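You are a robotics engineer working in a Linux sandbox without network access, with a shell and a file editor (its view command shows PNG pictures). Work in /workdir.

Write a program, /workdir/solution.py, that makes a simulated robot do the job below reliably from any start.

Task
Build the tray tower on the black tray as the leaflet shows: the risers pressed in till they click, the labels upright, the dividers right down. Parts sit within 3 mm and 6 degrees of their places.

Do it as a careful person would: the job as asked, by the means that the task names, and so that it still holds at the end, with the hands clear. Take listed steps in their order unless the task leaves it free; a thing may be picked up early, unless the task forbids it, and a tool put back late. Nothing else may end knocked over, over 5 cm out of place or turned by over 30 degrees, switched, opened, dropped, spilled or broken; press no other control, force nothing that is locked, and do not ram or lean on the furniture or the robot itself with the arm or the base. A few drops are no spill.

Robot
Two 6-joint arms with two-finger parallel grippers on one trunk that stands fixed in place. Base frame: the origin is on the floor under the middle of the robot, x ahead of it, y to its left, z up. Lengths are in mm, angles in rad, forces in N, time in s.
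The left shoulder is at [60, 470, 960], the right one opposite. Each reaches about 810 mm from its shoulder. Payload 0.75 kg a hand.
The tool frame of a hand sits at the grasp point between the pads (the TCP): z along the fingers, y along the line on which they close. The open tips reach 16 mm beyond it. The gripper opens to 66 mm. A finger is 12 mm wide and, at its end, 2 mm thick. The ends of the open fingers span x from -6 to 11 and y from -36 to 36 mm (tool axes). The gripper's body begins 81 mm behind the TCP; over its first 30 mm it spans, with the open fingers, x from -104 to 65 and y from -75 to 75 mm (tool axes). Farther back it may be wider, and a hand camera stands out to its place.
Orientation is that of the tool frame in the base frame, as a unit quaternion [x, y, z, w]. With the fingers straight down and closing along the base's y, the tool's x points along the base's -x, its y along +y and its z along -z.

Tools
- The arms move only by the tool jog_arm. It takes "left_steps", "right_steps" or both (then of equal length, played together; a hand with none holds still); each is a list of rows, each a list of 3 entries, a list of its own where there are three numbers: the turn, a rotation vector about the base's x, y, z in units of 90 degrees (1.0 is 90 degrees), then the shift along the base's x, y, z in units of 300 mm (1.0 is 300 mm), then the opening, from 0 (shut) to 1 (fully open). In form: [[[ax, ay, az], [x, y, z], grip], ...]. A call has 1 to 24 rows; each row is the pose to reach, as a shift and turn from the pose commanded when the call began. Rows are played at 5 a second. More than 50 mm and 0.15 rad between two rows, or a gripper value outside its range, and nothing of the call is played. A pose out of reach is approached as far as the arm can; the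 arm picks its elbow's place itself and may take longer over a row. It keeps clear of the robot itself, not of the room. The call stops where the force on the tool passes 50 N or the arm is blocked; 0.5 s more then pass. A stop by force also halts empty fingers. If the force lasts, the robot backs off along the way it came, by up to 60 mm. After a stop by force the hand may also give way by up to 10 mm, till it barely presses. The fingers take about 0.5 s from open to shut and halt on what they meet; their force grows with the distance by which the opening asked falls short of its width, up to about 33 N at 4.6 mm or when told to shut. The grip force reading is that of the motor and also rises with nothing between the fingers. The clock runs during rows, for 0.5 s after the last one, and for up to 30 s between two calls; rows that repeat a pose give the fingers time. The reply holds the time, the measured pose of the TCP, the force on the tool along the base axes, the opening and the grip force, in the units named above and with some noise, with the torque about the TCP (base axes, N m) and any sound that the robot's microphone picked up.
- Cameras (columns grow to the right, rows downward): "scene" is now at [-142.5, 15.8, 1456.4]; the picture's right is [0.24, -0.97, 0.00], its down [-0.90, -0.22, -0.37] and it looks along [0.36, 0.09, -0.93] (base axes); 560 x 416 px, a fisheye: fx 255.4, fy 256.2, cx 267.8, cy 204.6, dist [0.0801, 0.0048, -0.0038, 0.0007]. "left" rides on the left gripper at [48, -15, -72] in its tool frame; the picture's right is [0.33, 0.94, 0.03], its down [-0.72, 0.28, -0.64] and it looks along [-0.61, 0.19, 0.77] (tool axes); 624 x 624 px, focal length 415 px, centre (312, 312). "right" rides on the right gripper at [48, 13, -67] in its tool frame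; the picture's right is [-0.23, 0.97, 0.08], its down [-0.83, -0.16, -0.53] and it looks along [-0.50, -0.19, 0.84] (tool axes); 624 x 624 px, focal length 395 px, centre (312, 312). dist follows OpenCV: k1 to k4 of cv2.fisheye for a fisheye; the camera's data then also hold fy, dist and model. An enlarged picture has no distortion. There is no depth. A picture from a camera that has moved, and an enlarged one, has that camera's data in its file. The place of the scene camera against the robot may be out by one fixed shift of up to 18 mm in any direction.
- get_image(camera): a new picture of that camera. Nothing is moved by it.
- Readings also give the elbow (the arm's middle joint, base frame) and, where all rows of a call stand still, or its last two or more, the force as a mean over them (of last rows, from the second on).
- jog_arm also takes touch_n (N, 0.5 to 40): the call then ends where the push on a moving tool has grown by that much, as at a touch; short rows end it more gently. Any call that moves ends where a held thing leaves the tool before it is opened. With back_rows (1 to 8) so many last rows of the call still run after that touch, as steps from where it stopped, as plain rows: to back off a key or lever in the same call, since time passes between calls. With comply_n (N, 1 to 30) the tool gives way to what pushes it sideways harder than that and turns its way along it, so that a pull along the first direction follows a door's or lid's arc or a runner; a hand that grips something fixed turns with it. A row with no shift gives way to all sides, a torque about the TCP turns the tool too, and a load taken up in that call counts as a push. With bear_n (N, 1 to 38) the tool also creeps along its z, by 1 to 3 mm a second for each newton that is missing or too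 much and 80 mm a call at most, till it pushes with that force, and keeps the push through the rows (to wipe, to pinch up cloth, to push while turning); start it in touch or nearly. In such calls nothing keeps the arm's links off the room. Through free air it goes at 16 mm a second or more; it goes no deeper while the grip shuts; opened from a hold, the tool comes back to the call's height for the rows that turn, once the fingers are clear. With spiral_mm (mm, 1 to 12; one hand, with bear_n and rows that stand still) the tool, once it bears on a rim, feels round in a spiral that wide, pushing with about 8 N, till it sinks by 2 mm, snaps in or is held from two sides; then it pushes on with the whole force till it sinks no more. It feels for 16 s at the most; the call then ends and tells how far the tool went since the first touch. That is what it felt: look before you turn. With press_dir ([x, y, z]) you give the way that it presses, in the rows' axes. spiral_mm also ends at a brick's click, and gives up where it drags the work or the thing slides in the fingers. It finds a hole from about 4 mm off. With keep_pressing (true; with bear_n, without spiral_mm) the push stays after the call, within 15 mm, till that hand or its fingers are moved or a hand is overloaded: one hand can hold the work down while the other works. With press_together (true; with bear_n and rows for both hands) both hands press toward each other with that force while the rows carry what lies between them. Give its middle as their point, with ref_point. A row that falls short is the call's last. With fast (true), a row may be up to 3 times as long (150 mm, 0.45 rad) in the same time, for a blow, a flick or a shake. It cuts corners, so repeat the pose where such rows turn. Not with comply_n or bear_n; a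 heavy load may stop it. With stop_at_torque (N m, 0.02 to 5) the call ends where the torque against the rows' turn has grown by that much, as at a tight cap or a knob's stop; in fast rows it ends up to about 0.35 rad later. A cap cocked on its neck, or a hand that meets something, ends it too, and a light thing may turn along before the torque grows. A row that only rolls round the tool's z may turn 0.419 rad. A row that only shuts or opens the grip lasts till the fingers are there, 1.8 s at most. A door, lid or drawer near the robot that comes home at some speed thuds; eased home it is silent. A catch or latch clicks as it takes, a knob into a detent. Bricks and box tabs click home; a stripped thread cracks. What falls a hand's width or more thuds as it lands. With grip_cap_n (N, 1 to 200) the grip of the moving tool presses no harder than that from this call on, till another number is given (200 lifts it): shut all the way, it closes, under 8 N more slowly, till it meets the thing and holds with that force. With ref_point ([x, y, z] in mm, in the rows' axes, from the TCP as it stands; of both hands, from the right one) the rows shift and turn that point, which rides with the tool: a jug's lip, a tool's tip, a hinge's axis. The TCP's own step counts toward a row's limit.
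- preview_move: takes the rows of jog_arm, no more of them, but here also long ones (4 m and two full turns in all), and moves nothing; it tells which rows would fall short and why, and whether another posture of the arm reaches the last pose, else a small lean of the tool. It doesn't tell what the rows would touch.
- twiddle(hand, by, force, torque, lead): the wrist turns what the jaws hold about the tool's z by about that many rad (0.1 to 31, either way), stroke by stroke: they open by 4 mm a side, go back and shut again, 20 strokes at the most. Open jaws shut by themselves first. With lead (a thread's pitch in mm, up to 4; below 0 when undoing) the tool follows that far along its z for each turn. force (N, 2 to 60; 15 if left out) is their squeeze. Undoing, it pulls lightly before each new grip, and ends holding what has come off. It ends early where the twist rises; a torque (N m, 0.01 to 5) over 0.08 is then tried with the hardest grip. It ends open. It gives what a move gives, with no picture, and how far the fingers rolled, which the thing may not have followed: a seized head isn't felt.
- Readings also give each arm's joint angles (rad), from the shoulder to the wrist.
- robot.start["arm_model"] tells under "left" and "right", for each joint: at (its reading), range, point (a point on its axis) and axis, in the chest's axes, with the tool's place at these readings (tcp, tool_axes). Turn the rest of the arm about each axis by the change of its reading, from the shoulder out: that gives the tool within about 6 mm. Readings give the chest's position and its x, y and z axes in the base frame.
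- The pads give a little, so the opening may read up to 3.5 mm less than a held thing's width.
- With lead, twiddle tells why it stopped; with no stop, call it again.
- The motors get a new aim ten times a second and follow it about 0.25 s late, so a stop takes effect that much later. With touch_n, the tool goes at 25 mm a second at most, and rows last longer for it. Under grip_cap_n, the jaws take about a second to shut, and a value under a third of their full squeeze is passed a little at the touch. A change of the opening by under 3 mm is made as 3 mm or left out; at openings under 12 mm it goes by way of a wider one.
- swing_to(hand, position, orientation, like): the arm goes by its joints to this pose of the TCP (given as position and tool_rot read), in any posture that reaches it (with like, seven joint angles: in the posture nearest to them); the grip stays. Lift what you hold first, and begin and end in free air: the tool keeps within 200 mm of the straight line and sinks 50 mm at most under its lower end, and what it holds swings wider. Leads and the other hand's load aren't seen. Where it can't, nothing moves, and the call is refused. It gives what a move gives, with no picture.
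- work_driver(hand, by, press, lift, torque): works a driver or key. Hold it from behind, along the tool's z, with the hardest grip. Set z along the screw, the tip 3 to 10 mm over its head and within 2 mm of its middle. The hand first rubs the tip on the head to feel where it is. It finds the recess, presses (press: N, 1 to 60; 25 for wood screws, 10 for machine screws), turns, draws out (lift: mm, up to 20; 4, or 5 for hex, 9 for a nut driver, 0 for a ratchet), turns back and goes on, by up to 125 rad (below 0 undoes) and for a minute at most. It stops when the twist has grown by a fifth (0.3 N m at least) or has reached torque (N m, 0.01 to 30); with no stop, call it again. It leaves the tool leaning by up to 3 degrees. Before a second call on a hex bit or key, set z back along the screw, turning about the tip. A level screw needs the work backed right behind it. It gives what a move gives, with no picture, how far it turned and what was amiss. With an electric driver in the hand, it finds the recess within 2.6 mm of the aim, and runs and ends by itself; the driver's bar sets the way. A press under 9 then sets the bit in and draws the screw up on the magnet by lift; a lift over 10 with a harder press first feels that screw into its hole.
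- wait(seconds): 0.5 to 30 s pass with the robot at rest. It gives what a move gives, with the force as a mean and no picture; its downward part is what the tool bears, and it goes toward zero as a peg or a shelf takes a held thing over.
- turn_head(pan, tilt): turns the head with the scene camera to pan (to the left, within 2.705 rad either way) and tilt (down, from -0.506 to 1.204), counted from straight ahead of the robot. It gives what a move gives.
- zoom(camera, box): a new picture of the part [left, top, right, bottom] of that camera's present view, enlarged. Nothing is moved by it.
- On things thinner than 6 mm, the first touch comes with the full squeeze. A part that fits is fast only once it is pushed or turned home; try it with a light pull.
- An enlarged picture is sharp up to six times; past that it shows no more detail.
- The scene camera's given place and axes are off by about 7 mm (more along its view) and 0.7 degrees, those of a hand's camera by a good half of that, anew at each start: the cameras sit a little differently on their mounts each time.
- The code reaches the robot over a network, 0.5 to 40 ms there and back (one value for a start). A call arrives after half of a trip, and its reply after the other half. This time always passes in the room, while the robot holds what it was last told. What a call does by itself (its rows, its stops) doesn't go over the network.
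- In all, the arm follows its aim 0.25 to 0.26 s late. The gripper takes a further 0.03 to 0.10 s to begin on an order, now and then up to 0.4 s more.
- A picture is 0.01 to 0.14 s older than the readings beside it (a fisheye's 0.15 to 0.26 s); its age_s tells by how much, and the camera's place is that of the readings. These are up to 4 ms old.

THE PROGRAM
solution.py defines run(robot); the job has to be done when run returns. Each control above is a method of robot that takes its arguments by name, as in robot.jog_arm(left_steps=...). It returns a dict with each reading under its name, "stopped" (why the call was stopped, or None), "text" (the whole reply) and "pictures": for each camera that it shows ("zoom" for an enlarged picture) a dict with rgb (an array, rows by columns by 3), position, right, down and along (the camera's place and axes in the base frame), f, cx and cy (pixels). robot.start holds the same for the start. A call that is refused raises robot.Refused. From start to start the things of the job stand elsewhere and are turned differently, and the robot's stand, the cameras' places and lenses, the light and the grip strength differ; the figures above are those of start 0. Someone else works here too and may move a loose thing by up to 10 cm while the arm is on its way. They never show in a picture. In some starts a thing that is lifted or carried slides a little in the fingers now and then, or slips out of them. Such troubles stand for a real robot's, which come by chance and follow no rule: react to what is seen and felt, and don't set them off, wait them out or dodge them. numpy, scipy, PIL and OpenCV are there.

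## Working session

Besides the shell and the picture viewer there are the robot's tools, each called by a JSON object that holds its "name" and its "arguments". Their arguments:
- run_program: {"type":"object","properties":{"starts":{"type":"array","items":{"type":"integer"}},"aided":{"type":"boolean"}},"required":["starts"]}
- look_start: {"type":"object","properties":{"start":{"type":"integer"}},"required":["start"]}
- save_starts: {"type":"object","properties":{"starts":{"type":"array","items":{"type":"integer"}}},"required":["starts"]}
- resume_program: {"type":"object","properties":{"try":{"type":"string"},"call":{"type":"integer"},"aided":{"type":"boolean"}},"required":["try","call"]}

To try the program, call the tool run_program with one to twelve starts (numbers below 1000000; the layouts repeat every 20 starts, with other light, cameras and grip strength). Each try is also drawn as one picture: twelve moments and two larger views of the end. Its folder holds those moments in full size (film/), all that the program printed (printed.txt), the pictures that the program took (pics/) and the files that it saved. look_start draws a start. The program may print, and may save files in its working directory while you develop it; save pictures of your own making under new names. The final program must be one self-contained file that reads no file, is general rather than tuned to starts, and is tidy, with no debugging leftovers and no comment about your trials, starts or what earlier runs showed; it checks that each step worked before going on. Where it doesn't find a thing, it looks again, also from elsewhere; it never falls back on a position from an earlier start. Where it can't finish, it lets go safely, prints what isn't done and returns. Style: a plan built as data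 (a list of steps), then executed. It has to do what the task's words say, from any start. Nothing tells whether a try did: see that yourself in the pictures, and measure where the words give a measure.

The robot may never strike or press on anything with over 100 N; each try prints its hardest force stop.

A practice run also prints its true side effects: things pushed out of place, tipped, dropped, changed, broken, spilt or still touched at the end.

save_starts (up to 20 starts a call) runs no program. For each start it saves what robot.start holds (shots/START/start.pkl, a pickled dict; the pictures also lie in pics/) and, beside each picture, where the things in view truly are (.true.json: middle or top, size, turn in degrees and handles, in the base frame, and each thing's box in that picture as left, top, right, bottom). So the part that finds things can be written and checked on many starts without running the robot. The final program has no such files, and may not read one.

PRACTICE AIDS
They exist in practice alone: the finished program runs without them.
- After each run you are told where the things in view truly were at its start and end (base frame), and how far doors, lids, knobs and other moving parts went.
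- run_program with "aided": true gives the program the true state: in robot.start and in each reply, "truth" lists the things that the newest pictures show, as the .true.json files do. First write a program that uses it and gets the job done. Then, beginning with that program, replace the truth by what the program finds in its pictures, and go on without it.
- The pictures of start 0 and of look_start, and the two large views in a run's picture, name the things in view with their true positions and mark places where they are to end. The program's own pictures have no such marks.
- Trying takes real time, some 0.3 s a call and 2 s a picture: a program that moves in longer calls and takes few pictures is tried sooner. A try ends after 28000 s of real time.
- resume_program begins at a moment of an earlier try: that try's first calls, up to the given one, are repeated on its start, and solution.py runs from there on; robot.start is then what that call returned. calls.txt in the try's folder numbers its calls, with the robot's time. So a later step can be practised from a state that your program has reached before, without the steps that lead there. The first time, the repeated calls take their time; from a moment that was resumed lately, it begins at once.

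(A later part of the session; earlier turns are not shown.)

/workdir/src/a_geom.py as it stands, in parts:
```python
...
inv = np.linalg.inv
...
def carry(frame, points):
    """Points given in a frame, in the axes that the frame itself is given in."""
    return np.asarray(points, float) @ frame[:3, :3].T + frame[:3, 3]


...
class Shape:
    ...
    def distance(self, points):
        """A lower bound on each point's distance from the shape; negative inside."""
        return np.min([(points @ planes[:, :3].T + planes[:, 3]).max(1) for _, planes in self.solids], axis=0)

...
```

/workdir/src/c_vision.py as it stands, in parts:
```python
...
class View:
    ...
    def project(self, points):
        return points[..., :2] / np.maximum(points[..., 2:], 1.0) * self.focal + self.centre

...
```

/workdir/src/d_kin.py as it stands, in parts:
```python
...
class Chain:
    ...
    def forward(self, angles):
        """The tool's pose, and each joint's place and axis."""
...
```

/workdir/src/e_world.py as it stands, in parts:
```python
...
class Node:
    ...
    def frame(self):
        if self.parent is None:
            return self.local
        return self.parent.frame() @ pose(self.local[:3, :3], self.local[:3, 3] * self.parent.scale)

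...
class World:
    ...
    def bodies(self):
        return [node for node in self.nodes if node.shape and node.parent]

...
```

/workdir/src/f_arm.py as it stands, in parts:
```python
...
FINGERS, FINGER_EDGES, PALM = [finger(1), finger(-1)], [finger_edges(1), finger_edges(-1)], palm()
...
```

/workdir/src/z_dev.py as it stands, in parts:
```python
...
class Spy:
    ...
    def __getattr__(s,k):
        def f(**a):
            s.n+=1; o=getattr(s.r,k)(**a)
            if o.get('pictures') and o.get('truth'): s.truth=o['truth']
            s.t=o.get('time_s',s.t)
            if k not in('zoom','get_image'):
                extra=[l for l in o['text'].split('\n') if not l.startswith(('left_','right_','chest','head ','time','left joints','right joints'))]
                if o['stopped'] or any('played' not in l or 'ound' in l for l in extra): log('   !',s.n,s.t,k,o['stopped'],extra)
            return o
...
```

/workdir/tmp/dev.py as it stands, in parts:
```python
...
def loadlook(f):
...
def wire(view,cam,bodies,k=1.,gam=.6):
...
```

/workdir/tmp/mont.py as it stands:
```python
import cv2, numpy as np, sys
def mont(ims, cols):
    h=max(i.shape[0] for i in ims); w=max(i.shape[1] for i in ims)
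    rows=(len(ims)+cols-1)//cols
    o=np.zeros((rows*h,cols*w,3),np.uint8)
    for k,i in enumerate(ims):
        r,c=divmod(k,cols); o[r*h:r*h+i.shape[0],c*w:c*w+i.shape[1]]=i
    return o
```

```bash
cd /workdir/runs/011_start1; cut -c1-200 log.txt | sed 's/| first.*//' | tail -n +23 | grep -v "^   L.*riser:" | head -150; echo; grep -E "calib|approach|press|sag|heard|pin|!" ../011_start14/log.txt | cut -c1-190
```

```text
   L022_blue_tray 31 k=9 |x|=1.2 blue tray:1554/0.97 black tray:1673/0.89 0.0s
calib left [ 1.01 -0.19  0.17 -3.09  2.82 -2.8 ] [-2.64 -0.05 -0.05] scale 1.0632884518899832 0.0027565172095614958 1.0689228229467602
settle 1.622196148367657
gripped 44 69.3 left tcp [540.39 360.36 833.76] lag [  1. -12.  -5. -50.  -1.  49.] F [0.7 0.7 0.5] M [0.03 0.21 0.07] w 12.5 23.2
TRUE riser [542.0, 360.0, 900.0] 8.0 0 [860.0, 940.0] | est [541.49 359.56 900.53] 7.1 0.2 
approach 60 [-1.38  0.78 -2.23]
approach 40 [1.18 0.57 0.51]
approach 30 [-5.33  1.25 -2.87]
approach 20 [-7.29  5.19 -3.25]
approach 15 [-10.37   4.78  -2.45]
approach 10 [-2.48  2.51  6.49]
approach 5 [-0.69  4.06  3.5 ]
approach 0 [-5.14  4.4   0.31]
   rejected
TRUE riser [379.0, 6.0, 855.0] -54.0 1 [815.0, 895.0] | est [377.16   5.04 856.65] -54.8 1.6 
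settle 0.20021166164700893
off [-0.43  0.2   4.56]
settle 0.5067570493910456
off [-0.46  0.23  4.64]
down 0 91 119.2 left tcp [521.93  25.55 871.59] lag [ -1.  19.   1.   5. -11.   4.] F [-7.5  7.8  1.2] M [-0.14 -0.19 -0.05] w 12.5 23.3
    off [-2.41  0.76  1.44]
down -4 92 120.1 left tcp [521.65  25.91 867.89] lag [  0.  19.   3.  -1. -17.   8.] F [-8.3  7.3  3.4] M [0.27 0.15 0.04] w 12.5 23.0
    off [-2.89  1.42 -2.26]
down -8 93 121.0 left tcp [523.21  24.46 866.04] lag [ -0.  19.   8.   1. -12.   5.] F [ 1.9 -2.4  1.5] M [0.11 0.18 0.  ] w 12.5 22.9
    off [-0.42  0.   -4.1 ]
down -12 94 121.9 left tcp [523.33  24.52 863.7 ] lag [-0. 23.  3. -1. -7.  8.] F [ 1.4 -1.1  3. ] M [0.12 0.21 0.04] w 12.5 23.3
    off [-0.   -0.11 -6.43]
down -16 95 122.8 left tcp [523.71  24.16 862.47] lag [-0. 27.  4. -1. -7.  8.] F [-0.1 -0.4  6. ] M [0.23 0.31 0.05] w 12.5 22.7
    off [ 0.71 -0.55 -7.64]
down -20 96 123.8 left tcp [524.39  23.28 861.64] lag [ 0. 30.  7.  0. -9.  7.] F [ 0.  -0.5  7.2] M [0.21 0.31 0.08] w 12.5 22.5
    off [ 1.89 -1.43 -8.46]
down -24 97 124.7 left tcp [525.44  22.44 861.18] lag [-0. 35.  8. -0. -5.  8.] F [-0.2 -0.4  8.2] M [0.29 0.3  0.05] w 12.5 23.6
    off [ 3.66 -2.41 -8.89]
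TRUE riser [527.0, 23.0, 830.0] -23.0 2 [789.0, 870.0] | est [527.42  20.47 826.92] -23.5 1.3 
TRUE riser [527.0, 23.0, 829.0] -23.0 2 [789.0, 869.0] | est [525.81  22.17 826.5 ] -23.1 0.2 
    off [ 1.43 -0.33 -9.32]
pin 111 136.9 left tcp [524.02  21.98 878.17] lag [-4. 12. -4. -1.  1.  1.] F [-2.5  1.7  2. ] M [0.13 0.21 0.06] w 6.6 22.5
press 6 114 138.9 left tcp [523.13  24.39 872.55] lag [-1. 22. 10. -4. 16.  3.] F [ 0.8 -0.2  6.7] M [-0.16 -0.15  0.01] w 6.6 22.9
    off [-1.07  0.66 -1.02]
press 12 115 140.6 left tcp [520.62  26.81 869.9 ] lag [-1. 38. 17. -3. 19.  2.] F [ 0.6 -1.1 13. ] M [-0.13 -0.19 -0.01] w 6.9 22.5
    off [-3.58  3.07 -3.67]
press 18 116 142.3 left tcp [519.96  27.92 868.43] lag [-1. 51. 26. -8. 32.  8.] F [ 7.  -7.  16.4] M [-0.29 -0.25  0.  ] w 6.9 23.3
    off [-4.25  4.18 -5.14]
press 24 117 144.1 left tcp [519.74  29.09 867.79] lag [ -1.  64.  41. -11.  37.  15.] F [ 3.8 -2.3 22.7] M [-0.39 -0.14  0.04] w 6.9 22.5
    off [-4.47  5.35 -5.77]
press 30 118 145.8 left tcp [520.28  31.29 867.58] lag [-6. 79. 53. -6. 45. 14.] F [ 8.8 -7.4 30.2] M [-0.41 -0.19  0.04] w 6.9 23.1
    off [-3.92  7.55 -5.99]
press 36 119 147.5 left tcp [520.77  32.97 867.38] lag [-8. 96. 57. -4. 66. 18.] F [ 23.2 -21.8  37.8] M [-0.28  0.2   0.09] w 6.9 22.7
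    off [-3.44  9.23 -6.19]
   ! 120 148.5 jog_arm stopped in row 3 (left hand): the force on the tool passed its limit at 50 N (the readings are from after the stop); the commanded pose is now the measured one ['stops so far: 1
press 42 120 148.5 left tcp [520.04  34.32 868.66] lag [0. 0. 0. 0. 0. 0.] F [-1.5  1.9  0.1] M [0.07 0.12 0.03] w 6.6 22.2
    off [-4.16 10.58 -4.91]
   ! 121 149.2 jog_arm None ['stops so far: 1, the hardest at 50 N']
eased 121 149.2 left tcp [520.14  34.32 868.66] lag [-0. -0.  0.  0. -0. -0.] F [-2.2  2.6  0.2] M [0.08 0.13 0.05] w 6.6 23.5
TRUE riser [525.0, 32.0, 821.0] -23.0 4 [781.0, 862.0] | est [525.81  22.17 826.5 ] -23.1 0.2 
   ! 123 153.0 jog_arm None ['stops so far: 1, the hardest at 50 N']
press 20 123 153.0 left tcp [521.43  39.31 867.82] lag [-9. 61. 42.  8. 39. -4.] F [ 8.3 -6.7 24.5] M [-0.44 -0.15  0.04] w 6.9 22.9
    off [-2.77 15.58 -5.75]
   ! 124 155.1 jog_arm None ['stops so far: 1, the hardest at 50 N']
press 30 124 155.1 left tcp [522.15  43.02 867.5 ] lag [-15.  86.  59.  10.  56.   4.] F [ 18.3 -15.6  36.1] M [-0.54 -0.04  0.09] w 6.9 22.9
    off [-2.06 19.28 -6.07]
   ! 125 156.8 jog_arm None ['stops so far: 1, the hardest at 50 N']
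press 36 125 156.8 left tcp [523.33  47.65 866.98] lag [-20. 101.  71.   5.  54.  20.] F [ 15.9 -11.1  44.4] M [-0.73  0.19  0.11] w 7.3 23.4
    off [-0.87 23.92 -6.59]
   ! 126 157.8 jog_arm stopped in row 3 (left hand): the force on the tool passed its limit at 54 N (the readings are from after the stop); the commanded pose is now the measured one ['stops so far: 2
press 42 126 157.8 left tcp [521.56  46.45 868.39] lag [0. 0. 0. 0. 0. 0.] F [-4.9  5.1 -0.2] M [-0.13 -0.23 -0.03] w 6.6 22.4
    off [-2.65 22.71 -5.18]
   ! 127 158.5 jog_arm None ['stops so far: 2, the hardest at 54 N']
eased 127 158.5 left tcp [521.56  46.45 868.39] lag [0. 0. 0. 0. 0. 0.] F [-5.8  5.7 -0.5] M [-0.11 -0.15  0.02] w 6.6 22.6
   ! 130 159.9 jog_arm None ['stops so far: 2, the hardest at 54 N']
   ! 131 161.4 jog_arm None ['stops so far: 2, the hardest at 54 N']
TRUE riser [526.0, 44.0, 821.0] -20.0 4 [781.0, 862.0] | est [525.81  22.17 826.5 ] -23.1 0.2 
   ! 133 166.8 jog_arm None ['stops so far: 2, the hardest at 54 N']
   ! 134 170.1 jog_arm None ['stops so far: 2, the hardest at 54 N']
   ! 135 175.4 jog_arm None ['stops so far: 2, the hardest at 54 N']
   ! 136 176.3 jog_arm None ['stops so far: 2, the hardest at 54 N']
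   ! 137 177.8 jog_arm None ['stops so far: 2, the hardest at 54 N']
   L036_blue_tray 138 k=6 |x|=0.7 blue tray:800/0.97 0.1s
   ! 139 179.9 jog_arm None ['stops so far: 2, the hardest at 54 N']
   ! 140 180.8 jog_arm None ['stops so far: 2, the hardest at 54 N']
   ! 141 181.8 jog_arm None ['stops so far: 2, the hardest at 54 N']
at 141 181.8 left tcp [506.32 270.77 776.34] lag [ 3. 12. -6. -2.  3.  3.] F [-4.   2.9  0.7] M [-0.04 -0.22 -0.04] w 25.7 0.1
   ! 142 183.1 jog_arm None ['stops so far: 2, the hardest at 54 N']
gripped 142 183.1 left tcp [506.01 270.65 776.37] lag [ 3. 12. -5. -1.  1.  1.] F [-5.   2.7  1.2] M [-0.02 -0.33 -0.03] w 3.0 23.3
   ! 143 185.0 jog_arm None ['stops so far: 2, the hardest at 54 N']
lift 143 185.0 left tcp [503.08 272.52 782.98] lag [  3. -12.  -6.  -2.   3.   2.] F [  0.9  -0.5 -10.5] M [ 0.04 -0.34  0.03] w 3.0 22.8
   L037_blue_tray 145 k=12 |x|=1.4 blue tray:2817/0.98 0.3s
   L038_blue_tray 145 k=12 |x|=0.6 blue tray:2823/0.97 0.0s
TRUE blue tray [482.0, 184.0, 779.0] -100.0 2 [753.0, 804.0] | est [481.01 183.05 778.6 ] -10.4 1.6 
sag [-1.01  0.17  2.46 -1.03 -0.88 -0.12]
   ! 147 187.0 jog_arm None ['stops so far: 2, the hardest at 54 N']
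lift 147 187.0 left tcp [503.82 272.64 797.73] lag [  2. -12.  -6.  -2.   3.   2.] F [ 0.7 -0.7 -9.9] M [ 0.1  -0.32  0.02] w 3.6 23.0
   L039_blue_tray 149 k=12 |x|=1.3 blue tray:2820/0.91 0.3s
   L040_blue_tray 149 k=12 |x|=0.5 blue tray:2850/0.91 0.0s
TRUE blue tray [482.0, 184.0, 787.0] -101.0 6 [753.0, 820.0] | est [480.36 182.73 786.69] -10.9 5.6 
sag [-0.43  1.36  8.96 -4.97 -0.93  0.02]
   ! 151 189.5 jog_arm None ['stops so far: 2, the hardest at 54 N']
lift 151 189.5 left tcp [503.24 273.52 827.69] lag [  1. -12.  -6.  -1.   3.   3.] F [ 1.7 -0.9 -9.7] M [ 0.28 -0.26  0.04] w 4.0 22.7
   L041_blue_tray 153 k=12 |x|=1.0 blue tray:2802/0.97 0.3s
   L042_blue_tray 153 k=12 |x|=0.4 blue tray:2808/0.97 0.0s
TRUE blue tray [481.0, 185.0, 813.0] -101.0 8 [775.0, 851.0] | est [479.1  183.47 813.48] -10.8 7.7 
sag [ 0.14  1.77 11.96 -7.05 -0.95  0.11]
   ! 155 192.3 jog_arm None ['stops so far: 2, the hardest at 54 N']
lift 155 192.3 left tcp [504.89 273.22 866.16] lag [  0. -12.  -6.  -2.   3.   3.] F [  1.3   0.1 -10.9] M [ 0.32 -0.31  0.  ] w 4.0 23.2
   L043_blue_tray 157 k=12 |x|=0.4 blue tray:2761/0.97 0.3s
   L044_blue_tray 157 k=12 |x|=0.2 blue tray:2772/0.97 0.0s
TRUE blue tray [482.0, 185.0, 851.0] -101.0 8 [813.0, 890.0] | est [480.69 183.13 852.09] -10.9 7.7 
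sag [ 0.2   1.49 11.77 -7.01 -0.84  0.22]
   ! 159 194.1 jog_arm None ['stops so far: 2, the hardest at 54 N']
   ! 160 195.4 jog_arm None ['stops so far: 2, the hardest at 54 N']
   ! 161 210.9 wait None ['stops so far: 2, the hardest at 54 N']
   L045_blue_tray 163 k=12 |x|=0.6 blue tray:2803/0.97 0.3s
   L046_blue_tray 163 k=12 |x|=0.2 blue tray:2799/0.97 0.0s
sag [ 0.17  2.1  12.17 -7.22 -0.8   0.12]
   ! 164 213.3 jog_arm None ['stops so far: 2, the hardest at 54 N']
   ! 165 214.7 jog_arm None ['stops so far: 2, the hardest at 54 N']
   ! 166 216.0 jog_arm None ['stops so far: 2, the hardest at 54 N']
   ! 167 218.3 jog_arm None ['stops so far: 2, the hardest at 54 N']
   ! 168 223.6 jog_arm None ['stops so far: 2, the hardest at 54 N']
   ! 169 224.7 jog_arm None ['stops so far: 2, the hardest at 54 N']
   ! 170 228.4 jog_arm None ['stops so far: 2, the hardest at 54 N']
   ! 171 230.4 jog_arm None ['stops so far: 2, the hardest at 54 N']
   L047_pen_tray 172 k=6 |x|=0.6 pen tray:1464/0.83 0.1s
   ! 173 232.4 jog_arm None ['stops so far: 2, the hardest at 54 N']
   ! 174 233.3 jog_arm None ['stops so far: 2, the hardest at 54 N']
   ! 175 234.3 jog_arm None ['stops so far: 2, the hardest at 54 N']
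at 175 234.3 right tcp [ 348.73 -376.48  777.26] lag [-3. 12. -6.  2.  3. -3.] F [-1.  -0.7  0.1] M [ 0.08 -0.14 -0.07] w 23.8 0.0
   ! 176 235.6 jog_arm None ['stops so far: 2, the hardest at 54 N']
gripped 176 235.6 right tcp [ 348.85 -376.98  777.27] lag [ 0. 12. -5. -3.  2.  6.] F [-0.5  0.3 -0.2] M [-0.16 -0.09  0.05] w 8.2 23.2
   ! 177 237.3 jog_arm None ['stops so far: 2, the hardest at 54 N']
lift 177 237.3 right tcp [ 347.82 -378.18  790.93] lag [  3. -12.  -6.  -2.   3.   3.] F [ 2.   0.7 -8.7] M [-0.32 -0.01  0.08] w 8.2 22.6
   L048_pen_tray 179 k=12 |x|=2.8 pen tray:5658/0.89 0.2s
   L049_pen_tray 179 k=12 |x|=0.3 pen tray:5673/0.89 0.0s
TRUE pen tray [365.0, -289.0, 782.0] -102.0 1 [762.0, 802.0] | est [ 363.21 -290.39  782.37] -11.8 1.4 
sag [ 0.23 -2.89  1.61  1.14 -0.55 -0.43]
   ! 181 239.3 jog_arm None ['stops so far: 2, the hardest at 54 N']
lift 181 239.3 right tcp [ 347.4  -378.69  805.37] lag [  3. -12.  -6.  -2.   3.   3.] F [  1.1   0.5 -11.1] M [-0.25 -0.18  0.08] w 8.2 22.6
   L050_pen_tray 183 k=12 |x|=0.9 pen tray:5652/0.87 0.3s
   L051_pen_tray 183 k=12 |x|=0.5 pen tray:5656/0.88 0.0s
TRUE pen tray [365.0, -289.0, 796.0] -102.0 2 [776.0, 817.0] | est [ 363.28 -290.35  796.91] -11.8 1.5 
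sag [-0.28 -2.48  1.62  1.27 -0.62 -0.36]
   ! 185 241.7 jog_arm None ['stops so far: 2, the hardest at 54 N']
lift 185 241.7 right tcp [ 347.93 -378.66  834.69] lag [  1. -12.  -6.  -2.   3.   3.] F [ 0.5  0.5 -9.6] M [-0.19 -0.11 -0.03] w 8.2 23.1
   L052_pen_tray 187 k=12 |x|=0.8 pen tray:5732/0.88 0.2s
   L053_pen_tray 187 k=12 |x|=0.3 pen tray:5752/0.88 0.0s
TRUE pen tray [366.0, -289.0, 825.0] -102.0 2 [805.0, 846.0] | est [ 363.78 -290.65  826.25] -12.0 1.7 
sag [-0.08 -2.71  1.58  1.25 -0.56 -0.27]
   ! 189 244.5 jog_arm None ['stops so far: 2, the hardest at 54 N']
lift 189 244.5 right tcp [ 347.89 -379.04  874.16] lag [  1. -12.  -6.  -0.   3.   2.] F [-0.1  0.  -9.1] M [-0.27 -0.2  -0.01] w 8.2 23.0
   L054_pen_tray 191 k=12 |x|=0.9 pen tray:5771/0.88 0.2s

calib right [ 0.82 -0.04 -0.18 -2.09 -0.33 -3.25] [-0.9   2.69 -9.5 ] scale 1.003887591227001 0.0034502486294905564 1.0070160957490712
calib left [-1.07 -0.13  0.13  2.77  1.11  3.17] [ 1.47 -3.59  0.65] scale 1.0018447660686634 0.002660487159397446 1.0070160957490712
approach 60 [-1.37  1.89  1.47]
approach 40 [-0.47 -0.26 -0.95]
approach 30 [-3.94  1.73 -2.71]
approach 20 [-8.13  4.17 -2.74]
approach 15 [-8.15  5.82 -2.09]
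approach 10 [-11.66   5.69  -2.12]
approach 5 [ 28.02 -14.55  10.88]
approach 0 [ 22.29 -11.65   3.72]
pin 108 138.5 left tcp [520.17 122.71 872.78] lag [  1.  12.   6.  13.  -3. -14.] F [-2.9  1.5  1.2] M [-0.04 -0.2  -0.02] w 6.4 33.1
press 6 111 140.3 left tcp [520.51 123.39 872.85] lag [ -4.  25.  16.  16.  14. -15.] F [ 3.4 -1.5  9.6] M [-0.08 -0.29 -0.02] w 6.4 33.4
press 12 112 142.1 left tcp [518.53 125.16 872.22] lag [-2. 41. 25.  5. 18.  1.] F [ 1.2 -1.1 16.6] M [-0.18 -0.22  0.06] w 6.4 32.7
press 18 113 143.6 left tcp [517.38 126.69 870.86] lag [-4. 53. 37.  6. 21. -1.] F [ 6.3 -4.1 23.8] M [-0.09 -0.09 -0.03] w 6.4 33.3
press 24 114 145.1 left tcp [516.1  127.44 870.17] lag [-4. 67. 43.  7. 35. -6.] F [ 7.4 -5.4 28.5] M [-0.2  -0.3   0.03] w 6.4 33.0
press 30 115 146.6 left tcp [513.48 130.62 866.55] lag [-5. 79. 48.  5. 38.  1.] F [ 9.1 -5.2 33.6] M [-0.2  -0.25 -0.03] w 6.4 33.1
press 36 116 148.2 left tcp [512.21 135.87 863.7 ] lag [-14.  92.  53.  18.  35.  -5.] F [ 6.8 -3.7 39.1] M [-0.24 -0.24 -0.08] w 6.4 33.5
press 42 117 149.7 left tcp [512.24 136.28 863.52] lag [-13. 104.  61.  13.  48.   2.] F [11.1 -6.3 47. ] M [-0.43 -0.14 -0.06] w 6.4 33.3
press 20 120 156.0 left tcp [510.98 141.6  864.16] lag [-9. 60. 33. 10. 35. -3.] F [13.  -6.8 24.4] M [ 0.04  0.04 -0.06] w 6.4 33.2
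press 30 121 157.9 left tcp [509.63 147.63 863.48] lag [-16.  84.  49.   4.  33.  16.] F [ 6.7 -0.6 37.7] M [-0.32 -0.18 -0.06] w 6.4 33.7
press 36 122 159.5 left tcp [509.61 147.83 863.27] lag [-17.  96.  58.  11.  44.  10.] F [17.3 -9.7 46.2] M [-0.05  0.31 -0.14] w 6.4 32.2
   ! 123 160.7 jog_arm stopped in row 4 (left hand): the force on the tool passed its limit at 55 N (the readings are from after the stop); the commanded pose is now the measured one ['stops
press 42 123 160.7 left tcp [509.3  148.85 864.06] lag [0. 0. 0. 0. 0. 0.] F [-1.2  0.1  1.7] M [ 0.14  0.28 -0.09] w 6.4 33.6
   ! 124 161.4 jog_arm None ['stops so far: 1, the hardest at 55 N']
   ! 127 162.8 jog_arm None ['stops so far: 1, the hardest at 55 N']
   ! 128 164.3 jog_arm None ['stops so far: 1, the hardest at 55 N']
   ! 130 169.7 jog_arm None ['stops so far: 1, the hardest at 55 N']
   ! 131 171.7 jog_arm None ['stops so far: 1, the hardest at 55 N']
   ! 132 176.6 jog_arm None ['stops so far: 1, the hardest at 55 N']
   ! 133 178.1 jog_arm None ['stops so far: 1, the hardest at 55 N']
   ! 135 180.2 jog_arm None ['stops so far: 1, the hardest at 55 N']
   ! 136 181.4 jog_arm None ['stops so far: 1, the hardest at 55 N']
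   ! 137 182.3 jog_arm None ['stops so far: 1, the hardest at 55 N']
   ! 138 183.2 jog_arm None ['stops so far: 1, the hardest at 55 N']
   ! 139 184.2 jog_arm None ['stops so far: 1, the hardest at 55 N']
   ! 140 185.5 jog_arm None ['stops so far: 1, the hardest at 55 N']
   ! 141 187.0 jog_arm None ['stops so far: 1, the hardest at 55 N']
sag [-0.66  0.29  0.63 -0.56 -0.15 -0.03]
   ! 145 189.1 jog_arm None ['stops so far: 1, the hardest at 55 N']
sag [-0.68  0.01  1.15 -0.75 -0.15 -0.04]
   ! 149 191.5 jog_arm None ['stops so far: 1, the hardest at 55 N']
sag [-0.25  0.37  1.22 -0.96 -0.12 -0.03]
   ! 153 194.4 jog_arm None ['stops so far: 1, the hardest at 55 N']
sag [ 0.54  0.08  1.03 -1.04 -0.16  0.04]
   ! 157 196.2 jog_arm None ['stops so far: 1, the hardest at 55 N']
   ! 158 197.7 jog_arm None ['stops so far: 1, the hardest at 55 N']
   ! 159 213.3 wait None ['stops so far: 1, the hardest at 55 N']
sag [ 0.63  0.24  1.13 -1.05 -0.07  0.09]
   ! 162 215.9 jog_arm None ['stops so far: 1, the hardest at 55 N']
   ! 163 217.2 jog_arm None ['stops so far: 1, the hardest at 55 N']
   ! 164 218.8 jog_arm None ['stops so far: 1, the hardest at 55 N']
   ! 165 221.1 jog_arm None ['stops so far: 1, the hardest at 55 N']
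   ! 166 226.2 jog_arm None ['stops so far: 1, the hardest at 55 N']
   ! 167 231.4 jog_arm None ['stops so far: 1, the hardest at 55 N']
   ! 168 232.9 jog_arm None ['stops so far: 1, the hardest at 55 N']
   ! 170 235.0 jog_arm None ['stops so far: 1, the hardest at 55 N']
   ! 171 235.9 jog_arm None ['stops so far: 1, the hardest at 55 N']
   ! 172 237.2 jog_arm None ['stops so far: 1, the hardest at 55 N']
   ! 173 239.2 jog_arm None ['stops so far: 1, the hardest at 55 N']
sag [-0.34 -2.17  0.27 -0.   -0.04  0.05]
   ! 177 241.1 jog_arm None ['stops so far: 1, the hardest at 55 N']
sag [ 0.1  -2.08 -0.42  0.07 -0.01  0.  ]
   ! 181 243.5 jog_arm None ['stops so far: 1, the hardest at 55 N']
sag [-0.2  -2.18  0.29  0.17  0.01 -0.07]
   ! 185 246.3 jog_arm None ['stops so far: 1, the hardest at 55 N']
sag [ 0.02 -2.28  0.23  0.17 -0.03 -0.02]
   ! 189 248.2 jog_arm None ['stops so far: 1, the hardest at 55 N']
   ! 190 249.6 jog_arm None ['stops so far: 1, the hardest at 55 N']
   ! 191 265.1 wait None ['stops so far: 1, the hardest at 55 N']
sag [ 0.01 -2.08  0.75  0.58  0.07 -0.04]
   ! 194 267.4 jog_arm None ['stops so far: 1, the hardest at 55 N']
   ! 195 268.8 jog_arm None ['stops so far: 1, the hardest at 55 N']
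   ! 196 270.1 jog_arm None ['stops so far: 1, the hardest at 55 N']
   ! 197 272.4 jog_arm None ['stops so far: 1, the hardest at 55 N']
   ! 198 277.6 jog_arm None ['stops so far: 1, the hardest at 55 N']
   ! 199 282.9 jog_arm None ['stops so far: 1, the hardest at 55 N']
   ! 200 283.8 jog_arm None ['stops so far: 1, the hardest at 55 N']
   ! 203 287.4 jog_arm None ['stops so far: 1, the hardest at 55 N']
   ! 206 291.1 jog_arm None ['stops so far: 1, the hardest at 55 N']
   ! 209 296.5 jog_arm None ['stops so far: 1, the hardest at 55 N']
   ! 210 299.2 jog_arm None ['stops so far: 1, the hardest at 55 N']
```

```bash
cd /workdir
sed -i "s/'left joints','right joints')/'left joints','right joints','stops so far')/" src/z_dev.py; cd tmp; cat > t7.py <<'E'
from dev import *
ims=[]
F=sorted(glob.glob('/workdir/runs/011_start1/L*_arm.pkl')); P=sorted(glob.glob('/workdir/runs/011_start1/L*_pin.pkl'))
for f,i in [(f,1) for f in F]+[(F[0],0),(F[2],0),(P[1],0),(P[1],1)]:
    w,sh,th=loadlook(f); im=wire(*sh[i],[b for b in w.bodies() if b.shape.material=='robot' and 'pin' not in f],gam=.5,k=470/sh[i][0].size[0])
    J=w.nodes[1]; v,c=sh[i]
    for p in v.project(carry(inv(c.frame())@w.nodes[0].frame(),J.chain.forward(J.angles+J.offsets)[1])): cv2.circle(im,tuple(np.int32(p*470/v.size[0])),4,(0,0,255),-1)
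    ims.append(im)
cv2.imwrite('b.png',mont(ims,4))
for s in (1,14):
  M=pickle.load(open(f'/workdir/runs/011_start{s}/moves.pkl','rb'))
  for m in M:
    if m['h']=='right' and 56<m['n']<66 and s==1: print(m['n'],m['q1'],m['qr'])
E
python t7.py
```

```text
59 [ 0.85  0.42  1.79  1.05  0.37 -1.39] [ 0.85  0.42  1.79  1.05  0.37 -1.39]
60 [ 0.85  0.44  1.77  1.07  0.37 -1.4 ] [ 0.85  0.45  1.77  1.06  0.37 -1.39]
61 [ 0.85  0.47  1.75  1.06  0.36 -1.38] [ 0.85  0.47  1.75  1.06  0.36 -1.38]
62 [ 0.87  0.49  1.74  1.04  0.35 -1.37] [ 0.87  0.49  1.74  1.04  0.35 -1.37]
63 [ 0.87  0.5   1.74  1.07  0.36 -1.4 ] [ 0.87  0.5   1.74  1.07  0.36 -1.4 ]
64 [ 0.87  0.51  1.72  1.06  0.35 -1.38] [ 0.87  0.51  1.72  1.06  0.34 -1.38]
```

View /workdir/tmp/b.png

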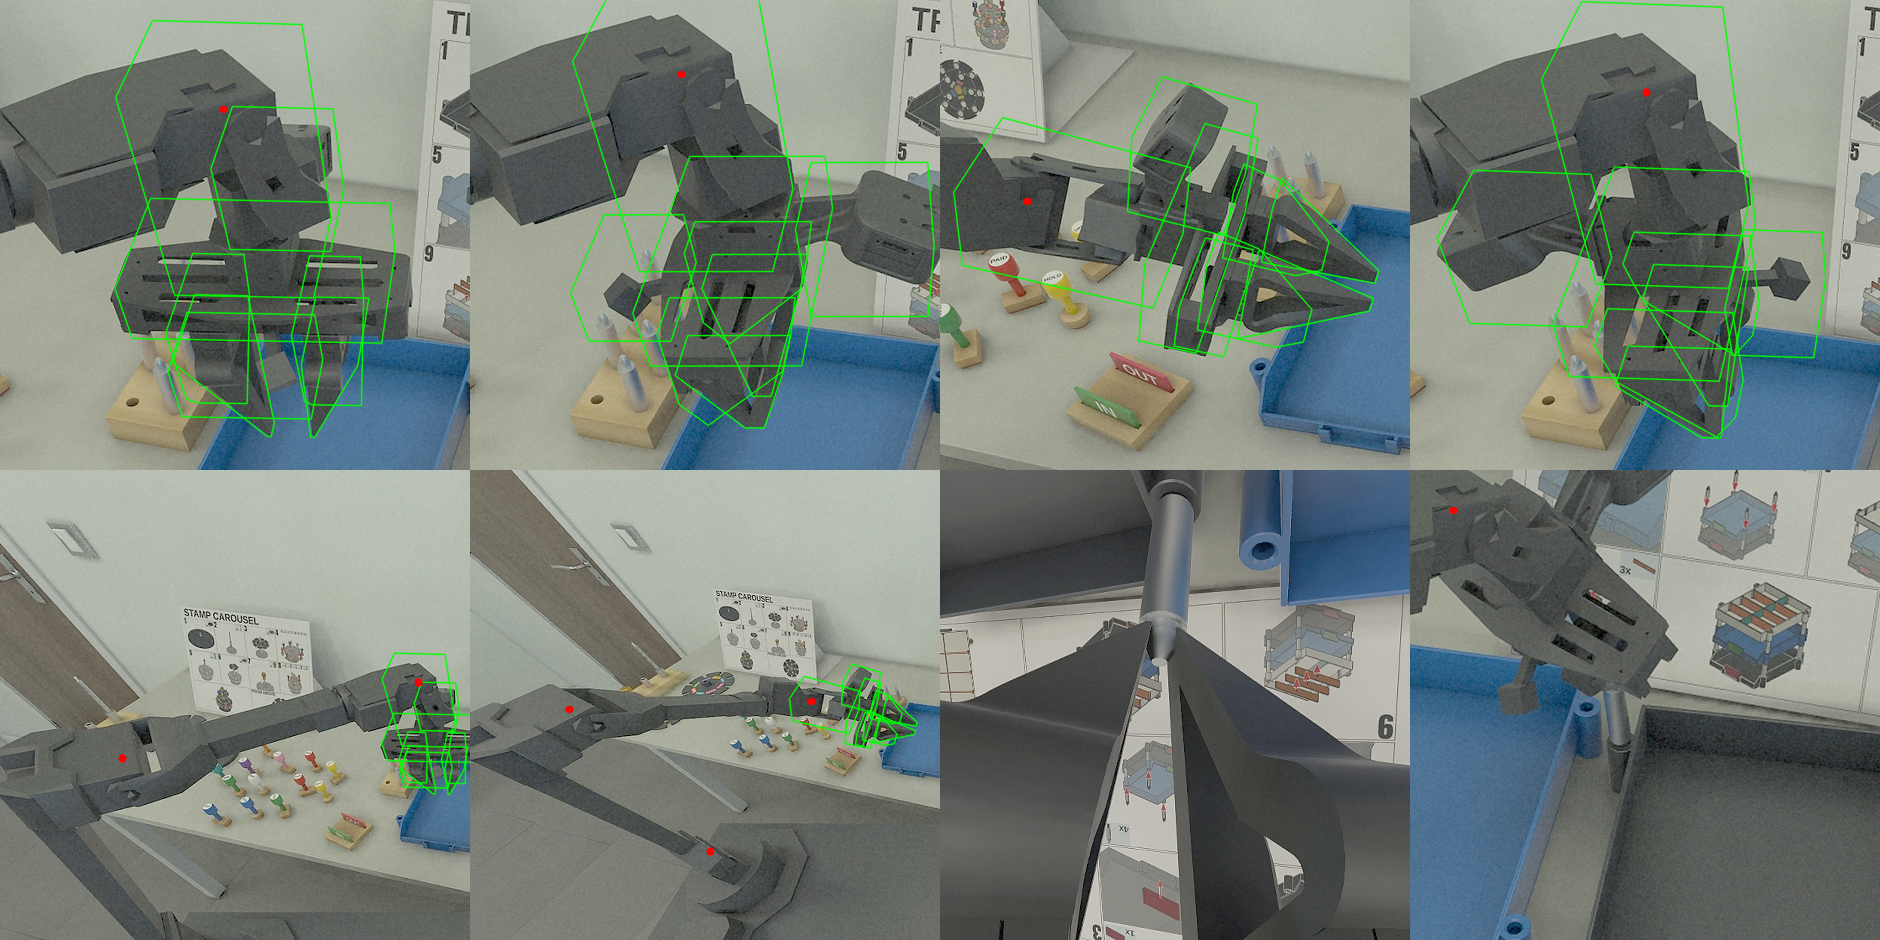

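```bash
cd /workdir/tmp; cat > t7.py <<'E'
from dev import *
M=pickle.load(open(f'/workdir/runs/011_start1/moves.pkl','rb'))
for m in M:
    if m['h']=='right' and 54<m['n']<72: print(m['n'],((m['a1']-m['q1'])*1000).round(0),m['F'],m['M'])
for f in sorted(glob.glob('/workdir/runs/011_start1/L02[78]*.pkl')):
    w,sh,th=loadlook(f); H=[b for b in w.bodies() if b.shape is PALM]
    print(f,H[0].shape.distance(carry(inv(H[0].frame())@H[1].frame(),PALM.edges[:,:3])).min())
    cv2.imwrite('b.png',wire(*sh[1],[],gam=.5,k=1.3))
# free-air fine moves
for s in ('010_start1','011_start1','011_start14'):
  M=pickle.load(open(f'/workdir/runs/{s}/moves.pkl','rb'))
  for m in M:
    if m['h']=='left' and (36<m['n']<44 or (70<m['n']<81 and s[2]=='0') or (79<m['n']<88 and s[2]=='1')): print(s,m['n'],m['rows'],'lag0',((m['a0']-m['q0'])*1000).round(0),'daim',((m['a1']-m['a0'])*1000).round(0),'dq',((m['q1']-m['q0'])*1000).round(1))
E
python t7.py
```

```text
55 [  8.  14.   2.  26. -16. -25.] [-2.3 -3.7  1.7] [-0.06  0.14  0.16]
56 [ -0.  15. -12.   3.   4.  -3.] [-4.3 -5.2  2. ] [-0.08  0.12  0.17]
59 [11. 14. -3. -8.  2. -2.] [-4.5 -8.   5.2] [ 0.52 -0.23 -0.13]
60 [ 21.  18.  -8. -13.  -7.  -1.] [ -3.9 -10.8   6.6] [0.98 0.1  0.1 ]
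61 [ 23.  12.   1.  -0.  -5. -20.] [ -3.1 -12.7   9.2] [1.32 0.05 0.1 ]
62 [  7.   0.  -4.  19.   2. -28.] [ -0.7 -12.1   3. ] [ 1.42  0.21 -0.09]
63 [ 10.  11. -15.  -6.  -1.  -2.] [ -4.5 -16.    3.4] [ 1.72 -0.27 -0.35]
64 [ 14.  14.  -8.   9.  -1. -21.] [ -3.4 -18.5   2.9] [ 2.08  0.22 -0.16]
67 [ 13.  10.  -4.   3.  -2. -19.] [ -3.6 -19.6   2.9] [ 2.19 -0.1  -0.5 ]
68 [ 10. -15.   8.   0.   4. -15.] [  4.8 -11.4  -3.8] [ 2.32  0.26 -0.35]
69 [-44. -15.   6.  12.  -4.  56.] [ 3.4 -4.1 -3.2] [ 0.17 -0.09 -0.37]
70 [-51. -11.   3.   3.  -2.  18.] [ 1.3  3.7 -4.1] [0.01 0.03 0.11]
71 [-33.  13.  -8.  -9.  -2.  39.] [-9.4 -3.8  0.7] [-0.01 -0.53 -0.23]
/workdir/runs/011_start1/L027_riser.pkl -11.169030767662704
/workdir/runs/011_start1/L028_riser.pkl -12.538602355621705Traceback (most recent call last):
  File "/workdir/tmp/t7.py", line 11, in <module>
    M=pickle.load(open(f'/workdir/runs/{s}/moves.pkl','rb'))
                  ~~~~^^^^^^^^^^^^^^^^^^^^^^^^^^^^^^^^^^^^^
FileNotFoundError: [Errno 2] No such file or directory: '/workdir/runs/010_start1/moves.pkl'
```

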